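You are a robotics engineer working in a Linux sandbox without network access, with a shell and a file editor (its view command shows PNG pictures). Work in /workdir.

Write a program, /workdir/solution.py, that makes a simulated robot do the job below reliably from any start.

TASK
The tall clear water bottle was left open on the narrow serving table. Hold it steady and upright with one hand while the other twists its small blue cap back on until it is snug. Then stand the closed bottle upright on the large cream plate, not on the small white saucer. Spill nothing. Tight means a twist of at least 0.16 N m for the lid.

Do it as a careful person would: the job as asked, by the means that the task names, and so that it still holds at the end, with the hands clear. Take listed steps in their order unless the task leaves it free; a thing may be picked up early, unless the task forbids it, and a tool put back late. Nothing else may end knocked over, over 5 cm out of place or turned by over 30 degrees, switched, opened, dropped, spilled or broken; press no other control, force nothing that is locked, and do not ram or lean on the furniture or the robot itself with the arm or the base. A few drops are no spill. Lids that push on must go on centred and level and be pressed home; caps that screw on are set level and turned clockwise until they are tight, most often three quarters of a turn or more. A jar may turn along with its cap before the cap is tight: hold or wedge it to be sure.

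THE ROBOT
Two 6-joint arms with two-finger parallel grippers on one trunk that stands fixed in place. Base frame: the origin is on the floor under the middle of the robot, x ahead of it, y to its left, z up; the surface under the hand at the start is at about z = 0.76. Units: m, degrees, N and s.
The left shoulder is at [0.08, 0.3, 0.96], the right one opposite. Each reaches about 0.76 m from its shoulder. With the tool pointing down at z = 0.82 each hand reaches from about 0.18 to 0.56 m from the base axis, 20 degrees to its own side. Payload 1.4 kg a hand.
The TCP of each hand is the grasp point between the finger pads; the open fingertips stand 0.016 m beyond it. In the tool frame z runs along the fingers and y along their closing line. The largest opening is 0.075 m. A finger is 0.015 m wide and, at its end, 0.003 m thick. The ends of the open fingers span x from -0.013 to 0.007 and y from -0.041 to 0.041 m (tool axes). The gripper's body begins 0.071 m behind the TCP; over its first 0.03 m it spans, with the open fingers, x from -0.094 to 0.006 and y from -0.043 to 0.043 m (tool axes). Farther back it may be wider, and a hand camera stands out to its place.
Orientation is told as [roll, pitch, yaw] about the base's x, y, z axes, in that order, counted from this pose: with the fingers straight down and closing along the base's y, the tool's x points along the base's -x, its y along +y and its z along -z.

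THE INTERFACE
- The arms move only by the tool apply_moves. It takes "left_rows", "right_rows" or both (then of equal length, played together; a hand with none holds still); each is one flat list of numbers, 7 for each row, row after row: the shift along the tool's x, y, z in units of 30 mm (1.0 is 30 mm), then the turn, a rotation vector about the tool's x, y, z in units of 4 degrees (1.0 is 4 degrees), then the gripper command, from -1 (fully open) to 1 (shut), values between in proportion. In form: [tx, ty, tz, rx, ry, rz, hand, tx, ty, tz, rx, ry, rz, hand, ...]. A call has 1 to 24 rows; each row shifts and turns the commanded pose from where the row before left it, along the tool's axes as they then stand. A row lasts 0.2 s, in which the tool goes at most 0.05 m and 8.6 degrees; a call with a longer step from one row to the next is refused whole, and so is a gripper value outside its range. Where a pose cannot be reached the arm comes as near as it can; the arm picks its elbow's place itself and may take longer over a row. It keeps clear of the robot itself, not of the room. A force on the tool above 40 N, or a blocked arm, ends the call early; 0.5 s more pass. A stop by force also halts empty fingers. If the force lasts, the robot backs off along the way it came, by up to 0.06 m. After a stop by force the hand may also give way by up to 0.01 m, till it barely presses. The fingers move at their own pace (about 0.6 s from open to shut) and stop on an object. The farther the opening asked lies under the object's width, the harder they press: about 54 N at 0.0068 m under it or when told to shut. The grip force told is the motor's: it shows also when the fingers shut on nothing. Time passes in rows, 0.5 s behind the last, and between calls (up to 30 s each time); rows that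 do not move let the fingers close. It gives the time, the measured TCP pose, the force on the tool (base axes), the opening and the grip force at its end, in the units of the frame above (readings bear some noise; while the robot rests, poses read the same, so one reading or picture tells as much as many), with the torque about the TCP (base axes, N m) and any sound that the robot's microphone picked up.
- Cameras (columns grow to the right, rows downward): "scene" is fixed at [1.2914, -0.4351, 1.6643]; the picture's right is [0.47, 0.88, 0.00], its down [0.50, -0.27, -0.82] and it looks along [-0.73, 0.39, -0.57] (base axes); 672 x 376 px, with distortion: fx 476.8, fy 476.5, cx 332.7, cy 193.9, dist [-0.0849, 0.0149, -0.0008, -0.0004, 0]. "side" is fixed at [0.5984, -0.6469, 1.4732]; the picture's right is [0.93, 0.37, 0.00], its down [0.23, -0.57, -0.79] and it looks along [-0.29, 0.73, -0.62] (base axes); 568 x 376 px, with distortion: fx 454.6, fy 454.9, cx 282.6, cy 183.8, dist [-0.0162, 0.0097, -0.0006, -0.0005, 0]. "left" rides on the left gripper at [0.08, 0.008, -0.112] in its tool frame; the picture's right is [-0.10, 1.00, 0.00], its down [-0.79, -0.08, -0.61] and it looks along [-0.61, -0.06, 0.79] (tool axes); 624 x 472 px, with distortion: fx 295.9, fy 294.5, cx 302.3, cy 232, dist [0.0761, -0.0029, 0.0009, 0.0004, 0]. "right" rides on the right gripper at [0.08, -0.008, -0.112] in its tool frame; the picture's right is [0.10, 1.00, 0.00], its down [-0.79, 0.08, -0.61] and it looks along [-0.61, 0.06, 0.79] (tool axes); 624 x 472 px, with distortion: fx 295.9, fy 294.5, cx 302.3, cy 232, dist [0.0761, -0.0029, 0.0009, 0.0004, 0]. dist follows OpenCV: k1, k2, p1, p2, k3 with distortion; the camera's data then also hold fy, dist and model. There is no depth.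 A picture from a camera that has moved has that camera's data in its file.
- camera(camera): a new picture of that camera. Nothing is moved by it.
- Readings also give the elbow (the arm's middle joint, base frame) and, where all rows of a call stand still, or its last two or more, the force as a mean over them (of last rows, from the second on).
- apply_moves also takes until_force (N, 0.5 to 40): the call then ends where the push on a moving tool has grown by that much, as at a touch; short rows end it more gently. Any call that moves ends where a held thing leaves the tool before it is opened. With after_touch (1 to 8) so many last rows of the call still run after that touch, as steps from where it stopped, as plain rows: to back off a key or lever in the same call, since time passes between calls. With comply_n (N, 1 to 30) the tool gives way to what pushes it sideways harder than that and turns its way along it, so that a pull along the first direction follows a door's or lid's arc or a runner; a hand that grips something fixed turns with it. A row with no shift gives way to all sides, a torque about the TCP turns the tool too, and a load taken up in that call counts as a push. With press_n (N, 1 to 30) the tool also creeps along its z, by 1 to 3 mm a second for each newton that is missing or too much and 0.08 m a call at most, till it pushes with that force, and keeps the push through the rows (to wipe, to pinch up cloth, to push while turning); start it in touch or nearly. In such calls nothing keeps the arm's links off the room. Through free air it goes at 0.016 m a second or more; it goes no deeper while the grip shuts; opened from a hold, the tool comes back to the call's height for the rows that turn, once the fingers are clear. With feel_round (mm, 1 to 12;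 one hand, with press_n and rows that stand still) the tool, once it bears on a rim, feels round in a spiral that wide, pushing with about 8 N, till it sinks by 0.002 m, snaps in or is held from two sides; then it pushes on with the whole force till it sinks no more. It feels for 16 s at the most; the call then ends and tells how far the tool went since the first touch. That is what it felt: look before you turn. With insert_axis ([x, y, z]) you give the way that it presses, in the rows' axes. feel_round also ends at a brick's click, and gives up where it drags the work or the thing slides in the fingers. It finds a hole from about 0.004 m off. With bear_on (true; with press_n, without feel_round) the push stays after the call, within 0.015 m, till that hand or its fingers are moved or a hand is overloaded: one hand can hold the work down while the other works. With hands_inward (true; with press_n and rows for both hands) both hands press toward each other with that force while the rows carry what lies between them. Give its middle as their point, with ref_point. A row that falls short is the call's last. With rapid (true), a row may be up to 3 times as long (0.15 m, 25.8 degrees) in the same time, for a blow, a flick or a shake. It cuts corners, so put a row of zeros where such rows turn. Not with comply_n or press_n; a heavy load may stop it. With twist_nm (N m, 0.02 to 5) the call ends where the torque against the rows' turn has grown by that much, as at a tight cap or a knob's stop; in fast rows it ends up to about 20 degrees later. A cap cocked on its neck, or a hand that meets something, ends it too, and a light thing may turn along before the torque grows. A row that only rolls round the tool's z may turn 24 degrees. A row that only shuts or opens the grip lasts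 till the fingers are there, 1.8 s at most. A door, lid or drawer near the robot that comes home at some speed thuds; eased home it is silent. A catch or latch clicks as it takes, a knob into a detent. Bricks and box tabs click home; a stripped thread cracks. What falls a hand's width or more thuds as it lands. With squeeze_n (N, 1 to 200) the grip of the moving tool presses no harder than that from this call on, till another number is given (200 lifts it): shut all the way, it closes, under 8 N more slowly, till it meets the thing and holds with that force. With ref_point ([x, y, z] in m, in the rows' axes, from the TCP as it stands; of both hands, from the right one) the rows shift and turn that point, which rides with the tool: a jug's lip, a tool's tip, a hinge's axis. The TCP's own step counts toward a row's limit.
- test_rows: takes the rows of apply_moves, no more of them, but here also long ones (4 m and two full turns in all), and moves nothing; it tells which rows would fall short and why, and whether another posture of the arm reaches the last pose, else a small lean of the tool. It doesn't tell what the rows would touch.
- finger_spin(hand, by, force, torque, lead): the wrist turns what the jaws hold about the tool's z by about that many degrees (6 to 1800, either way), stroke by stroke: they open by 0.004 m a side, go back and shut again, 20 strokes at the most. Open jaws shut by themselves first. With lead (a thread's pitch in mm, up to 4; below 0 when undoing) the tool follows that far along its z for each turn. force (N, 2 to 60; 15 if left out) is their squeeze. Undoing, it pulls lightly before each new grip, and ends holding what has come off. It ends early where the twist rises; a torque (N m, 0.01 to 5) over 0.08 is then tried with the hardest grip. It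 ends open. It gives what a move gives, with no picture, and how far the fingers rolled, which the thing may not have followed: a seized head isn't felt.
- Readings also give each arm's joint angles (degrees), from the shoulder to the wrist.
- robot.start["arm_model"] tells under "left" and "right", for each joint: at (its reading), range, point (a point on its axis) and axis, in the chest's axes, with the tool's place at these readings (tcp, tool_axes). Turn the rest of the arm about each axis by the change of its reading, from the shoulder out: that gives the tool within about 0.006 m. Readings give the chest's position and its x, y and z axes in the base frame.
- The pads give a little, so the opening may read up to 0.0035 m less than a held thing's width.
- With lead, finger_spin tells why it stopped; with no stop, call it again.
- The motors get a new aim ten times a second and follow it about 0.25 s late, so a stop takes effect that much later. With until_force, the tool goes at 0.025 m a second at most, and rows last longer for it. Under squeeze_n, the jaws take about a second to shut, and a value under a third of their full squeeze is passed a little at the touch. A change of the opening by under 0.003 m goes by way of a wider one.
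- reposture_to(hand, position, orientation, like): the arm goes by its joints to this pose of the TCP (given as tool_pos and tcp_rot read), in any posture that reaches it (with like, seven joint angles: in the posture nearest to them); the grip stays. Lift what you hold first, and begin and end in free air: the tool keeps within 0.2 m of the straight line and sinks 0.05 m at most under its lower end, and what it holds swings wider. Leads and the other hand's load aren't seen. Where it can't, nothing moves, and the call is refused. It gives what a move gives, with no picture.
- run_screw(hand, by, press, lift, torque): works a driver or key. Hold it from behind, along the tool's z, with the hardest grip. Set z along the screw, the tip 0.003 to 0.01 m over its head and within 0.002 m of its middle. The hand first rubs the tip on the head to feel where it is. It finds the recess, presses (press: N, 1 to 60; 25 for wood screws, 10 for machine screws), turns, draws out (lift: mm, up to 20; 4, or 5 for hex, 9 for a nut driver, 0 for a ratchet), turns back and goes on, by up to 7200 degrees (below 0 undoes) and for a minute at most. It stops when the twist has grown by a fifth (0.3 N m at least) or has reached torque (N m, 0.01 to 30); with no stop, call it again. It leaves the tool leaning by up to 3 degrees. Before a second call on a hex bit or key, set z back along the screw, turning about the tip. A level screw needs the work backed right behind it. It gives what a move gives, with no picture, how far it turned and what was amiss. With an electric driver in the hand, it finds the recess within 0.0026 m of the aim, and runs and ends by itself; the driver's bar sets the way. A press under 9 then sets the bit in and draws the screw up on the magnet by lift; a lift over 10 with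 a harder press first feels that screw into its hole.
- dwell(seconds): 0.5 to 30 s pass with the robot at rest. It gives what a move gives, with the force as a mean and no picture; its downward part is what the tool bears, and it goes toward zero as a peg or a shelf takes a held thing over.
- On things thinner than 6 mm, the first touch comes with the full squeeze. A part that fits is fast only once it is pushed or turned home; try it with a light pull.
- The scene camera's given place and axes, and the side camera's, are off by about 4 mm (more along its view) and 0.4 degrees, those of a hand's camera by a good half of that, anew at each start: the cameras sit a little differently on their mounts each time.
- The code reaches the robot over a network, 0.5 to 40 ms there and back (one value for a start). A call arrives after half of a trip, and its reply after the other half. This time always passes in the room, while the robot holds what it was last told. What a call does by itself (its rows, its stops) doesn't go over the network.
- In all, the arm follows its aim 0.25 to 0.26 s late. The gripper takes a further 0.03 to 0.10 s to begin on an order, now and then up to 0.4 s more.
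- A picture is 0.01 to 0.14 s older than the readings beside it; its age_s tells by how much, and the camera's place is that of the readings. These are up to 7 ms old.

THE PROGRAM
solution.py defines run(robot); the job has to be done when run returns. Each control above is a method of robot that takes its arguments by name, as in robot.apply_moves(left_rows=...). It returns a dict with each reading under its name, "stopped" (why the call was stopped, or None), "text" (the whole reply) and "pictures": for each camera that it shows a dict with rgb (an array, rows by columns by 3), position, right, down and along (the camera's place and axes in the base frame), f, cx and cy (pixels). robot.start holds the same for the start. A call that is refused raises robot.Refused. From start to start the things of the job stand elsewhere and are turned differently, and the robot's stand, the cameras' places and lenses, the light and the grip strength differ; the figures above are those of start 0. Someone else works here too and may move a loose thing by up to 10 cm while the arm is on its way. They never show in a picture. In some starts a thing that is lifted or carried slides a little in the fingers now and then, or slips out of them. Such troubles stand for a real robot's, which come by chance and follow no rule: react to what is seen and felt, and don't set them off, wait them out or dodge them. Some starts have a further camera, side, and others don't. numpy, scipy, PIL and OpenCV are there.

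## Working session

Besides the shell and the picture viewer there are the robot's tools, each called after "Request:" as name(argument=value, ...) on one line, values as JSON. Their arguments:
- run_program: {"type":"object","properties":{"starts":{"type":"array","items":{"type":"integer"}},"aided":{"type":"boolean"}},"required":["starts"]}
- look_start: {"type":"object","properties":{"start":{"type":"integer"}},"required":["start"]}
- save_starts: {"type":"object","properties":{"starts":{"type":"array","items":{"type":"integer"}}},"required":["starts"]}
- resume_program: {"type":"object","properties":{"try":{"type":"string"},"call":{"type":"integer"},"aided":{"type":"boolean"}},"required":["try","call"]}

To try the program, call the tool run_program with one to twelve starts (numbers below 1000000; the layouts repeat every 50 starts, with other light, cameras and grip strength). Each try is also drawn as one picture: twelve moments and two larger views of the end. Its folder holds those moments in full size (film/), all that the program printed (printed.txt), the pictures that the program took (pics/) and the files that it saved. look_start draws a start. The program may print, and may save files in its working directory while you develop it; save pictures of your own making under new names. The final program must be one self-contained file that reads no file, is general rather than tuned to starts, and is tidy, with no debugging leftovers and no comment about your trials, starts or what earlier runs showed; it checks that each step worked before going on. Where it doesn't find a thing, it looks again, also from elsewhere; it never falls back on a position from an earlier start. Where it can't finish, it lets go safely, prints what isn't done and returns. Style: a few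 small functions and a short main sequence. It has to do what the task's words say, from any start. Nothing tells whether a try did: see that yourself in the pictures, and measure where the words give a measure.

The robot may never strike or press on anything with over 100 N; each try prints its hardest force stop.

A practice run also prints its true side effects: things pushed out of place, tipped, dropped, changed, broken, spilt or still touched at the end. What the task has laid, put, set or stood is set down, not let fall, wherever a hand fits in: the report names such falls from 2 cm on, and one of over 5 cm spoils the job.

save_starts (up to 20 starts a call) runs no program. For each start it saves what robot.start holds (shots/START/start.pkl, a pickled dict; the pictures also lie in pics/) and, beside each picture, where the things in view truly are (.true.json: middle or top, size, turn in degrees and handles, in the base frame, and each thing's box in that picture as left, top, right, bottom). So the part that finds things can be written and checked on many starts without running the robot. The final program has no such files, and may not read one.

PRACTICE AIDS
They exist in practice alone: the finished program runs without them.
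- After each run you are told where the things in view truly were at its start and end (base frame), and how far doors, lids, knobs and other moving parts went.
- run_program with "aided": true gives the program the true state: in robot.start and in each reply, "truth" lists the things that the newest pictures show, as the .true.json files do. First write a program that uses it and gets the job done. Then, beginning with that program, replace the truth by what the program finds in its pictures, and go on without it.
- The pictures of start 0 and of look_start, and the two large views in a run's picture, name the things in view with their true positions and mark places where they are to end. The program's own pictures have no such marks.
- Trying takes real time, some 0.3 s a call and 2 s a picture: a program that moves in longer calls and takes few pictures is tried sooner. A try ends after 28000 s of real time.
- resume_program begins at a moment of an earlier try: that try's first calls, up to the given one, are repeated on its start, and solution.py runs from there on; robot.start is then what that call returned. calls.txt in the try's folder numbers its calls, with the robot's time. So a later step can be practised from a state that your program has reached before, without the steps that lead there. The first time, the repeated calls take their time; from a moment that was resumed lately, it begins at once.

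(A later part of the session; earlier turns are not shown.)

Request:
run_program(starts=[11046,8046,11013,11024,11032,7027], aided=true)

```text
start 11046: the program ran to its end; ended at 262 s after 240 calls; force stops 0; side effects: none; picture: runs/106_start11046/film.png
truly, at the start (base frame, m): water bottle middle [0.467, 0.014, 0.866], turned -110.0 degrees; side plate middle [0.124, 0.58, 0.77], turned -2.0 degrees; lid middle [0.617, 0.062, 0.766], turned -45.0 degrees; cloth napkin middle [0.759, 0.405, 0.768]; paper tissue middle [0.533, 0.69, 0.763]
truly, at the end (base frame, m): water bottle middle [0.126, 0.572, 0.873], turned 49.0 degrees; side plate middle [0.124, 0.58, 0.77], turned -2.0 degrees; lid middle [0.126, 0.572, 0.976], turned -117.0 degrees
[49 p16] watch 0.59 8.8 0.0 true -0.4
[102 p26] SEATED after 1 want [0.8,0.0] B[404,103,867]t1 C[406,103,973]t1y-31
The cap is tight after 267 degrees, with 0.57 N m at the wrist.
[164 p39] watch 0.63 8.1 -1.5 true -0.5
forced short placing
[209 p60] RECENTRE [22,-37] B[145,543,874]t4 C[140,549,977]t4y-116
Done: the closed bottle stands on the plate.

start 8046: the program ran to its end; ended at 308 s after 298 calls; force stops 0; side effects: none; picture: runs/106_start8046/film.png
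truly, at the start (base frame, m): water bottle middle [0.467, 0.014, 0.866], turned -110.0 degrees; side plate middle [0.124, 0.58, 0.77], turned -2.0 degrees; lid middle [0.617, 0.062, 0.766], turned -45.0 degrees; cloth napkin middle [0.759, 0.405, 0.768]; paper tissue middle [0.533, 0.69, 0.763]
truly, at the end (base frame, m): water bottle middle [0.13, 0.588, 0.873], turned 46.0 degrees; side plate middle [0.124, 0.58, 0.77], turned -2.0 degrees; lid middle [0.13, 0.588, 0.976], turned -116.0 degrees
[111 p28] SEATED after 4 want [0.8,0.0] B[398,97,867]t1 C[399,98,973]t0y-30
The cap is tight after 266 degrees, with 0.57 N m at the wrist.
[224 p50] watch 0.67 8.1 -1.5 true -0.5
forced short placing
[259 p66] RECENTRE [26,-35] B[152,552,873]t0 C[152,552,976]t0y-117
Done: the closed bottle stands on the plate.

start 11013: the program ran to its end; ended at 321 s after 292 calls; force stops 0; side effects: none; picture: runs/106_start11013/film.png
truly, at the start (base frame, m): water bottle middle [0.29, 0.161, 0.866], turned 62.0 degrees; side plate middle [0.041, 0.595, 0.77], turned -178.0 degrees; lid middle [0.52, 0.088, 0.766], turned -45.0 degrees; cloth napkin middle [0.724, 0.369, 0.768]; paper tissue middle [0.498, 0.655, 0.763]
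truly, at the end (base frame, m): water bottle middle [0.042, 0.592, 0.873], turned -131.0 degrees; side plate middle [0.041, 0.595, 0.77], turned -178.0 degrees; lid middle [0.042, 0.592, 0.976], turned -108.0 degrees
[128 p32] SEATED after 2 want [0.8,0.0] B[412,147,867]t0 C[412,146,973]t0y-31
The cap is tight after 277 degrees, with 0.52 N m at the wrist.
forced short placing
[256 p69] RECENTRE [19,-18] B[62,573,873]t0 C[62,573,976]t0y-109
Done: the closed bottle stands on the plate.

start 11024: the program ran to its end; ended at 764 s after 530 calls; force stops 0; side effects: none; picture: runs/106_start11024/film.png
truly, at the start (base frame, m): water bottle middle [0.575, 0.04, 0.866], turned 93.0 degrees; side plate middle [0.364, 0.363, 0.77], turned 55.0 degrees; cloth napkin middle [0.724, 0.369, 0.768]; lid middle [0.669, -0.061, 0.766], turned -45.0 degrees; paper tissue middle [0.498, 0.655, 0.763]
truly, at the end (base frame, m): water bottle middle [0.511, 0.086, 0.866], turned 89.0 degrees; side plate middle [0.364, 0.363, 0.77], turned 55.0 degrees
Trouble: the cap is not seen on the mouth
[113 p29] put back B[574,22,867]t22 C[668,-58,769]t8y-45
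Trouble: the cap was not gripped well
[187 p45] neck 0.53 [41.9,-29.9,-1.1] [-3,-4,-12] B[576,26,867]t22 C[565,34,1003]t1y-73
[189 p46] neck 0.46 [27.8,-36.3,7.7] [-19,-15,-0] B[576,26,867]t22 C[578,43,1017]t4y-73
[191 p47] neck 0.34 [44.5,11.9,17.8] [-3,-3,-9] B[576,26,867]t22 C[583,7,1006]t1y-73
[193 p48] neck 0.39 [42.7,-33.3,2.0] [-5,-4,-6] B[576,26,867]t22 C[543,66,1009]t1y-72
[195 p49] neck 0.55 [21.0,-43.4,8.9] [-1,-1,-5] B[576,26,867]t22 C[536,21,1010]t2y-73
Trouble: the bottle's neck is not where it should be
[208 p51] put back B[576,26,867]t22 C[679,-51,767]t0y-85
Trouble: the right hand did not get to its place
Trouble: the cap was not gripped well
Trouble: the right hand did not get to its place
Trouble: the right hand did not get to its place
Trouble: the right hand did not get to its place
Trouble: the right hand did not get to its place
Trouble: the right hand did not get to its place
Trouble: the right hand did not get to its place
Trouble: the right hand did not get to its place
Trouble: the right hand did not get to its place
Trouble: the right hand did not get to its place
Trouble: the right hand did not get to its place
Trouble: the right hand did not get to its place
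Not done: standing the bottle on the plate, and tightening its cap.

start 11032: the program ran to its end; ended at 193 s after 176 calls; force stops 0; side effects: none; picture: runs/106_start11032/film.png
truly, at the start (base frame, m): water bottle middle [0.406, -0.194, 0.866], turned 73.0 degrees; side plate middle [0.403, 0.287, 0.77], turned 99.0 degrees; lid middle [0.446, -0.34, 0.766], turned -90.0 degrees; cloth napkin middle [0.823, -0.251, 0.768]
truly, at the end (base frame, m): water bottle middle [0.398, 0.276, 0.873], turned 176.0 degrees; side plate middle [0.403, 0.287, 0.77], turned 99.0 degrees; lid middle [0.398, 0.276, 0.976], turned 132.0 degrees
[88 p22] SEATED after 1 want [0.8,0.0] B[408,-194,867]t1 C[407,-193,973]t1y-61
The cap is tight after 275 degrees, with 0.51 N m at the wrist.
forced short placing
[168 p46] RESYNC left [-3,1,-3]
Done: the closed bottle stands on the plate.

start 7027: the program ran to its end; ended at 305 s after 274 calls; force stops 0; side effects: none; picture: runs/106_start7027/film.png
truly, at the start (base frame, m): water bottle middle [0.468, -0.13, 0.866], turned -60.0 degrees; side plate middle [0.545, 0.249, 0.77], turned -1.0 degrees; lid middle [0.55, -0.34, 0.766], turned -90.0 degrees; cloth napkin middle [0.823, -0.251, 0.768]
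truly, at the end (base frame, m): water bottle middle [0.537, 0.246, 0.873], turned -22.0 degrees; side plate middle [0.545, 0.249, 0.77], turned -1.0 degrees; lid middle [0.537, 0.246, 0.976], turned 66.0 degrees
[87 p22] SEATED after 1 want [0.8,0.0] B[469,-130,867]t1 C[468,-129,973]t1y-62
The cap is tight after 274 degrees, with 0.59 N m at the wrist.
[152 p37] watch 0.6 43.8 0.0 true 0.1
Trouble: the bottle has slid down in the hand
forced short placing
[232 p63] RECENTRE [-30,7] B[512,251,873]t0 C[512,251,976]t0y66
Done: the closed bottle stands on the plate.
```

```bash
cd /workdir; cat runs/106_start11024/notes.txt | head -150; ls runs/106_start11024 runs/106_start11024/pics | head -120
```

```text
[20 p6] survey [-10,-12] [-2,-22] [-2,-5]
[25 p9] hover left [9,1,0] B[575,40,866]t0 C[669,-61,766]t0y-45
[27 p10] first 0.79 [9,16,-9] [0.500,-1.800] B[575,40,866]t0 C[669,-61,766]t0y-45
[30 p11] close 0.92 [6,-3,1] [-0.500,-0.700] B[575,40,866]t0 C[669,-61,766]t0y-45
[33 p12] close 0.87 [6,-2,1] [-0.000,-0.900] B[575,40,866]t0 C[669,-61,766]t0y-45
[39 p12] before B[575,40,866]t0 C[669,-61,766]t0y-45
[40 p12] grip 63.5 [579,42,841] B[575,40,867]t0 C[669,-61,766]t0y-45
[44 p13] cap 0.79 [12,22,-25] [4.700,-3.900] 42 B[575,40,867]t0 C[669,-61,766]t0y-45
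[45 p13] cap hover 42
[46 p14] cap 0.71 [-18,-8,13] [4.700,5.600] 42 B[575,40,867]t0 C[669,-61,766]t0y-45
[51 p15] cap 0.73 [6,4,2] [4.200,5.200] 42 B[575,40,867]t0 C[669,-61,766]t0y-45
[55 p16] cap 0.73 [8,5,-2] [1.200,3.700] 42 B[575,40,867]t0 C[669,-61,766]t0y-45
[58 p17] cap 0.74 [2,2,-1] [2.400,-0.700] 42 B[575,40,867]t0 C[669,-61,766]t0y-45
[63 p17] cap low [2,1,2] B[575,40,867]t0 C[669,-61,766]t0y-45
[64 p17] cap grip 42 30.5 3.6 -1.4 0.7 B[575,40,867]t0 C[670,-60,767]t0y-45
[68 p18] neck 0.75 [5.5,-1.7,2.4] [0,-3,-10] B[575,40,867]t0 C[569,37,1006]t1y-33
[69 p19] in hand 0.85 [-5.5,-4.4,3.5] B[575,40,867]t0 C[569,37,1006]t1y-33
[74 p20] in hand 0.86 [-4.8,-4.1,3.2] B[576,40,867]t0 C[574,40,1001]t1y-33
[74 p20] neck_open 0.75 [0.7,-1.4,0.7]
[79 p21] in hand 0.84 [-5.7,-4.7,3.6] B[576,40,867]t0 C[576,41,990]t1y-32
[79 p21] neck_open 0.73 [2.1,0.9,-0.7]
[85 p22] rest 0.57 off [-16.2,-3.3] true [0.5,0.8] moved [6.8,3.9,-0.7] B[576,41,867]t1 C[576,42,973]t0y-32
[85 p22] shift [7.0,3.3]
[89 p23] rest 0.61 off [-16.1,-3.2] true [1.4,0.3] moved [1.7,1.6,-1.2] B[576,41,867]t1 C[577,42,973]t1y-33
[89 p23] shift [7.0,3.2]
[92 p24] rest 0.63 off [-16.2,-3.3] true [2.5,2.0] moved [0.4,0.0,0.0] B[577,41,867]t1 C[578,44,973]t1y-33
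[92 p24] shift [7.0,3.3]
[95 p25] rest 0.6 off [-16.2,-3.3] true [3.3,1.4] moved [-0.7,-0.6,0.7] B[578,43,867]t2 C[580,46,974]t2y-33
[95 p25] shift [7.0,3.3]
[98 p26] rest 0.57 off [-16.2,-3.3] true [3.3,1.4] moved [1.6,1.6,-0.8] B[579,45,867]t2 C[581,48,974]t2y-33
[98 p26] shift [7.0,3.3]
[101 p27] rest 0.55 off [-16.2,-3.3] true [3.9,2.2] moved [-0.4,-0.6,0.7] B[581,48,867]t2 C[583,52,974]t2y-33
[101 p27] shift [7.0,3.3]
[104 p28] rest 0.46 off [-16.2,-3.3] true [5.3,2.5] moved [4.3,3.4,-0.5] B[584,53,868]t3 C[587,58,974]t3y-33
[104 p28] shift [7.0,3.3]
[107 p29] rest 0.42 off [-15.6,-2.4] true [6.9,1.4] moved [8.5,1.4,-0.9] B[585,57,868]t4 C[590,62,974]t4y-33
[107 p29] TROUBLE the cap is not seen on the mouth B[585,57,868]t4 C[590,62,974]t4y-33
[113 p29] put back B[574,22,867]t22 C[668,-58,769]t8y-45
[121 p30] cap 0.82 [11,26,-25] [4.100,-2.600] 42 B[574,23,867]t22 C[668,-58,766]t0y-44
[122 p30] cap hover 42
[123 p31] cap 0.71 [-23,-11,16] [5.500,5.400] 42 B[574,23,867]t22 C[668,-58,766]t0y-44
[128 p32] cap 0.72 [4,3,1] [5.500,5.700] 42 B[574,23,867]t22 C[668,-58,766]t0y-44
[133 p33] cap 0.7 [1,1,-1] [5.500,4.800] 42 B[575,23,867]t22 C[668,-58,766]t0y-44
[139 p33] cap low [-1,1,-1] B[575,24,867]t22 C[668,-58,766]t0y-44
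[140 p33] cap grip 42 0.1 1.6 -2.4 -1.9 B[575,24,867]t22 C[681,-56,766]t0y-85
[142 p33] TROUBLE the cap was not gripped well B[575,24,867]t22 C[681,-56,766]t0y-85
[158 p39] cap 0.79 [13,19,-25] [5.500,-3.500] 42 B[575,25,867]t22 C[681,-56,766]t0y-85
[159 p39] cap hover 42
[160 p40] cap 0.72 [-20,-10,14] [4.800,5.600] 42 B[576,25,867]t22 C[681,-56,766]t0y-85
[164 p41] cap 0.7 [3,3,3] [5.700,5.100] 42 B[576,25,867]t22 C[681,-56,766]t0y-85
[168 p42] cap 0.7 [8,4,-3] [2.800,4.900] 42 B[576,25,867]t22 C[681,-56,766]t0y-85
[173 p43] cap 0.72 [5,4,-1] [1.400,4.100] 42 B[576,25,867]t22 C[681,-56,766]t0y-85
[177 p44] cap 0.73 [6,4,-2] [1.600,-0.500] 42 B[576,25,867]t22 C[681,-56,766]t0y-85
[182 p44] cap low [2,0,3] B[576,26,867]t22 C[681,-56,766]t0y-85
[183 p44] cap grip 42 30.5 3.0 0.0 0.6 B[576,26,867]t22 C[682,-56,767]t0y-85
[187 p45] neck 0.53 [41.9,-29.9,-1.1] [-3,-4,-12] B[576,26,867]t22 C[565,34,1003]t1y-73
[189 p46] neck 0.46 [27.8,-36.3,7.7] [-19,-15,-0] B[576,26,867]t22 C[578,43,1017]t4y-73
[191 p47] neck 0.34 [44.5,11.9,17.8] [-3,-3,-9] B[576,26,867]t22 C[583,7,1006]t1y-73
[193 p48] neck 0.39 [42.7,-33.3,2.0] [-5,-4,-6] B[576,26,867]t22 C[543,66,1009]t1y-72
[195 p49] neck 0.55 [21.0,-43.4,8.9] [-1,-1,-5] B[576,26,867]t22 C[536,21,1010]t2y-73
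[196 p50] in hand 0.82 [-6.0,-5.0,4.4] B[576,26,867]t22 C[536,21,1010]t2y-73
[201 p51] in hand 0.85 [-5.4,-4.5,3.5] B[576,26,867]t22 C[590,-1,1011]t1y-73
[201 p51] neck_open 0.45 [2.8,-6.7,0.8]
[201 p51] TROUBLE the bottle's neck is not where it should be B[576,26,867]t22 C[590,-1,1011]t1y-73
[208 p51] put back B[576,26,867]t22 C[679,-51,767]t0y-85
[216 p52] cap 0.83 [9,23,-24] [5.500,-1.600] 42 B[576,27,867]t22 C[679,-51,766]t0y-85
[217 p52] cap hover 42
[218 p53] cap 0.68 [21,14,-0] [-5.400,2.700] 42 B[577,27,867]t22 C[679,-51,766]t0y-85
[222 p53] TROUBLE the right hand did not get to its place B[577,27,867]t22 C[679,-51,766]t0y-85
[236 p58] carry 0 4.4 [-1,-1,-12] lag [15,-6,46] 63.2 B[577,36,877]t24 C[679,-51,766]t0y-85
[237 p59] watch 0.52 33.8 0.0 true 2.8
[238 p59] carry 0.5 4.67 [-2,-2,-9] lag [16,-5,44] 63.2 B[543,61,879]t24 C[679,-51,766]t0y-85
[239 p60] watch 0.5 32.9 0.0 true 3.1
[240 p60] carry 1.0 4.84 [1,-2,-6] lag [14,-5,39] 63.2 B[510,85,883]t23 C[679,-51,766]t0y-85
[241 p61] watch 0.49 32.5 0.0 true 2.5
[242 p61] set down [-1,-1,3] 0 63.2 B[509,86,867]t24 C[679,-51,766]t0y-85
[246 p62] cap 0.78 [16,18,-26] [3.800,-2.200] 42 B[509,86,867]t24 C[679,-51,766]t0y-85
[247 p62] cap hover 42
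[248 p63] cap 0.71 [-26,-12,16] [5.300,7.700] 42 B[509,86,867]t24 C[679,-51,766]t0y-85
[252 p64] cap 0.69 [4,1,2] [5.800,7.800] 42 B[509,86,867]t24 C[679,-51,766]t0y-85
[257 p65] cap 0.69 [1,-0,-0] [4.900,7.500] 42 B[509,86,867]t24 C[679,-51,766]t0y-85
[263 p65] cap low [1,1,1] B[510,86,867]t24 C[679,-51,766]t0y-85
[264 p65] cap grip 42 0.0 3.1 -1.9 -0.1 B[510,86,867]t24 C[705,-44,766]t0y-133
[266 p65] TROUBLE the cap was not gripped well B[510,86,867]t24 C[705,-44,766]t0y-133
[282 p71] cap 0.77 [11,10,-25] [6.000,-3.600] 42 B[510,86,867]t24 C[705,-44,766]t0y-133
[283 p71] cap hover 42
[284 p72] cap 0.68 [14,11,2] [-2.400,3.700] 42 B[510,86,867]t24 C[705,-44,766]t0y-133
[288 p72] TROUBLE the right hand did not get to its place B[510,86,867]t24 C[705,-44,766]t0y-133
[305 p78] cap 0.78 [11,13,-25] [4.900,-4.100] 42 B[511,86,867]t24 C[705,-44,766]t0y-133
[306 p78] cap hover 42
[307 p79] cap 0.67 [10,8,4] [-1.900,3.100] 42 B[511,86,867]t24 C[705,-44,766]t0y-133
[311 p79] TROUBLE the right hand did not get to its place B[511,86,867]t24 C[705,-44,766]t0y-133
[328 p85] cap 0.77 [9,9,-23] [5.600,-3.100] 42 B[511,86,867]t24 C[705,-44,766]t0y-133
[329 p85] cap hover 42
[330 p86] cap 0.7 [18,13,0] [-2.700,3.300] 42 B[511,86,867]t24 C[705,-44,766]t0y-133
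[334 p86] TROUBLE the right hand did not get to its place B[511,86,867]t24 C[705,-44,766]t0y-133
[351 p92] cap 0.76 [10,8,-24] [4.800,-3.300] 43 B[511,87,867]t24 C[705,-44,766]t0y-133
[352 p92] cap hover 42
[353 p93] cap 0.69 [1,3,6] [2.800,2.200] 42 B[511,87,867]t24 C[705,-44,766]t0y-133
[357 p93] TROUBLE the right hand did not get to its place B[511,87,867]t24 C[705,-44,766]t0y-133
[374 p99] cap 0.78 [12,11,-24] [4.700,-5.500] 42 B[511,87,867]t24 C[705,-44,766]t0y-133
[375 p99] cap hover 42
[376 p100] cap 0.68 [-1,2,6] [3.800,1.200] 42 B[511,87,867]t24 C[705,-44,766]t0y-133
[380 p100] TROUBLE the right hand did not get to its place B[512,87,867]t24 C[705,-44,766]t0y-133
[397 p106] cap 0.78 [12,10,-24] [6.100,-4.600] 42 B[512,87,867]t24 C[705,-44,766]t0y-133
[398 p106] cap hover 42
[399 p107] cap 0.7 [13,10,1] [-2.400,3.600] 41 B[512,87,867]t24 C[705,-44,766]t0y-133
[403 p107] TROUBLE the right hand did not get to its place B[512,87,867]t24 C[705,-44,766]t0y-133
[420 p113] cap 0.78 [10,9,-24] [5.400,-1.900] 42 B[512,87,867]t24 C[705,-44,766]t0y-133
[421 p113] cap hover 42
[422 p114] cap 0.71 [13,9,2] [-2.000,4.600] 41 B[512,87,867]t24 C[705,-44,766]t0y-133
[426 p114] TROUBLE the right hand did not get to its place B[512,87,867]t24 C[705,-44,766]t0y-133
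[443 p120] cap 0.78 [9,9,-22] [6.100,-3.400] 42 B[512,88,866]t24 C[705,-44,766]t0y-133
[444 p120] cap hover 42
[445 p121] cap 0.71 [9,7,2] [-0.500,3.300] 41 B[512,88,866]t24 C[705,-44,766]t0y-133
[449 p121] TROUBLE the right hand did not get to its place B[512,88,866]t24 C[705,-44,766]t0y-133
[466 p127] cap 0.79 [10,9,-24] [5.300,-2.400] 42 B[512,88,866]t25 C[705,-44,766]t0y-133
[467 p127] cap hover 42
[468 p128] cap 0.72 [5,5,4] [2.500,1.500] 41 B[512,88,866]t25 C[705,-44,766]t0y-133
[472 p128] TROUBLE the right hand did not get to its place B[512,88,866]t25 C[705,-44,766]t0y-133
[489 p134] cap 0.8 [3,10,-21] [5.000,-0.400] 42 B[512,88,866]t25 C[705,-44,766]t0y-133
[490 p134] cap hover 42
[491 p135] cap 0.73 [13,9,1] [-1.300,6.600] 42 B[512,88,866]t25 C[705,-44,766]t0y-133
[495 p135] TROUBLE the right hand did not get to its place B[512,88,866]t25 C[705,-44,766]t0y-133
[512 p141] cap 0.81 [8,9,-23] [5.300,-2.200] 42 B[512,88,866]t25 C[705,-44,766]t0y-133
[513 p141] cap hover 42
[514 p142] cap 0.74 [-0,2,6] [2.700,3.500] 42 B[512,88,866]t25 C[705,-44,766]t0y-133
[518 p142] TROUBLE the right hand did not get to its place B[512,88,866]t25 C[705,-44,766]t0y-133
[530 p144] time 764.0
runs/106_start11024:
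calls.pkl
calls.txt
film
film.png
log.pkl
notes.txt
pics
printed.txt
solution.py

runs/106_start11024/pics:
000_left.json
000_left.png
000_right.json
000_right.png
000_scene.json
000_scene.png
000_side.json
000_side.png
008_scene.json
008_scene.png
009_side.json
009_side.png
011_right.json
011_right.png
014_right.json
014_right.png
016_right.json
016_right.png
018_left.json
018_left.png
021_left.json
021_left.png
027_left.json
027_left.png
028_scene.json
028_scene.png
029_side.json
029_side.png
031_left.json
031_left.png
035_left.json
035_left.png
038_left.json
038_left.png
052_right.json
052_right.png
054_right.json
054_right.png
060_right.json
060_right.png
064_right.json
064_right.png
068_right.json
068_right.png
080_right.json
080_right.png
081_right.json
081_right.png
087_right.json
087_right.png
092_right.json
092_right.png
099_right.json
099_right.png
104_right.json
104_right.png
108_right.json
108_right.png
111_right.json
111_right.png
115_right.json
115_right.png
118_right.json
118_right.png
122_right.json
122_right.png
125_right.json
125_right.png
143_right.json
143_right.png
145_right.json
145_right.png
150_right.json
150_right.png
156_right.json
156_right.png
171_scene.json
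171_scene.png
172_side.json
172_side.png
174_right.json
174_right.png
176_right.json
176_right.png
178_right.json
178_right.png
184_right.json
184_right.png
187_right.json
187_right.png
191_right.json
191_right.png
195_right.json
195_right.png
200_right.json
200_right.png
204_right.json
204_right.png
216_right.json
216_right.png
218_right.json
218_right.png
220_right.json
220_right.png
222_right.json
222_right.png
224_right.json
224_right.png
```

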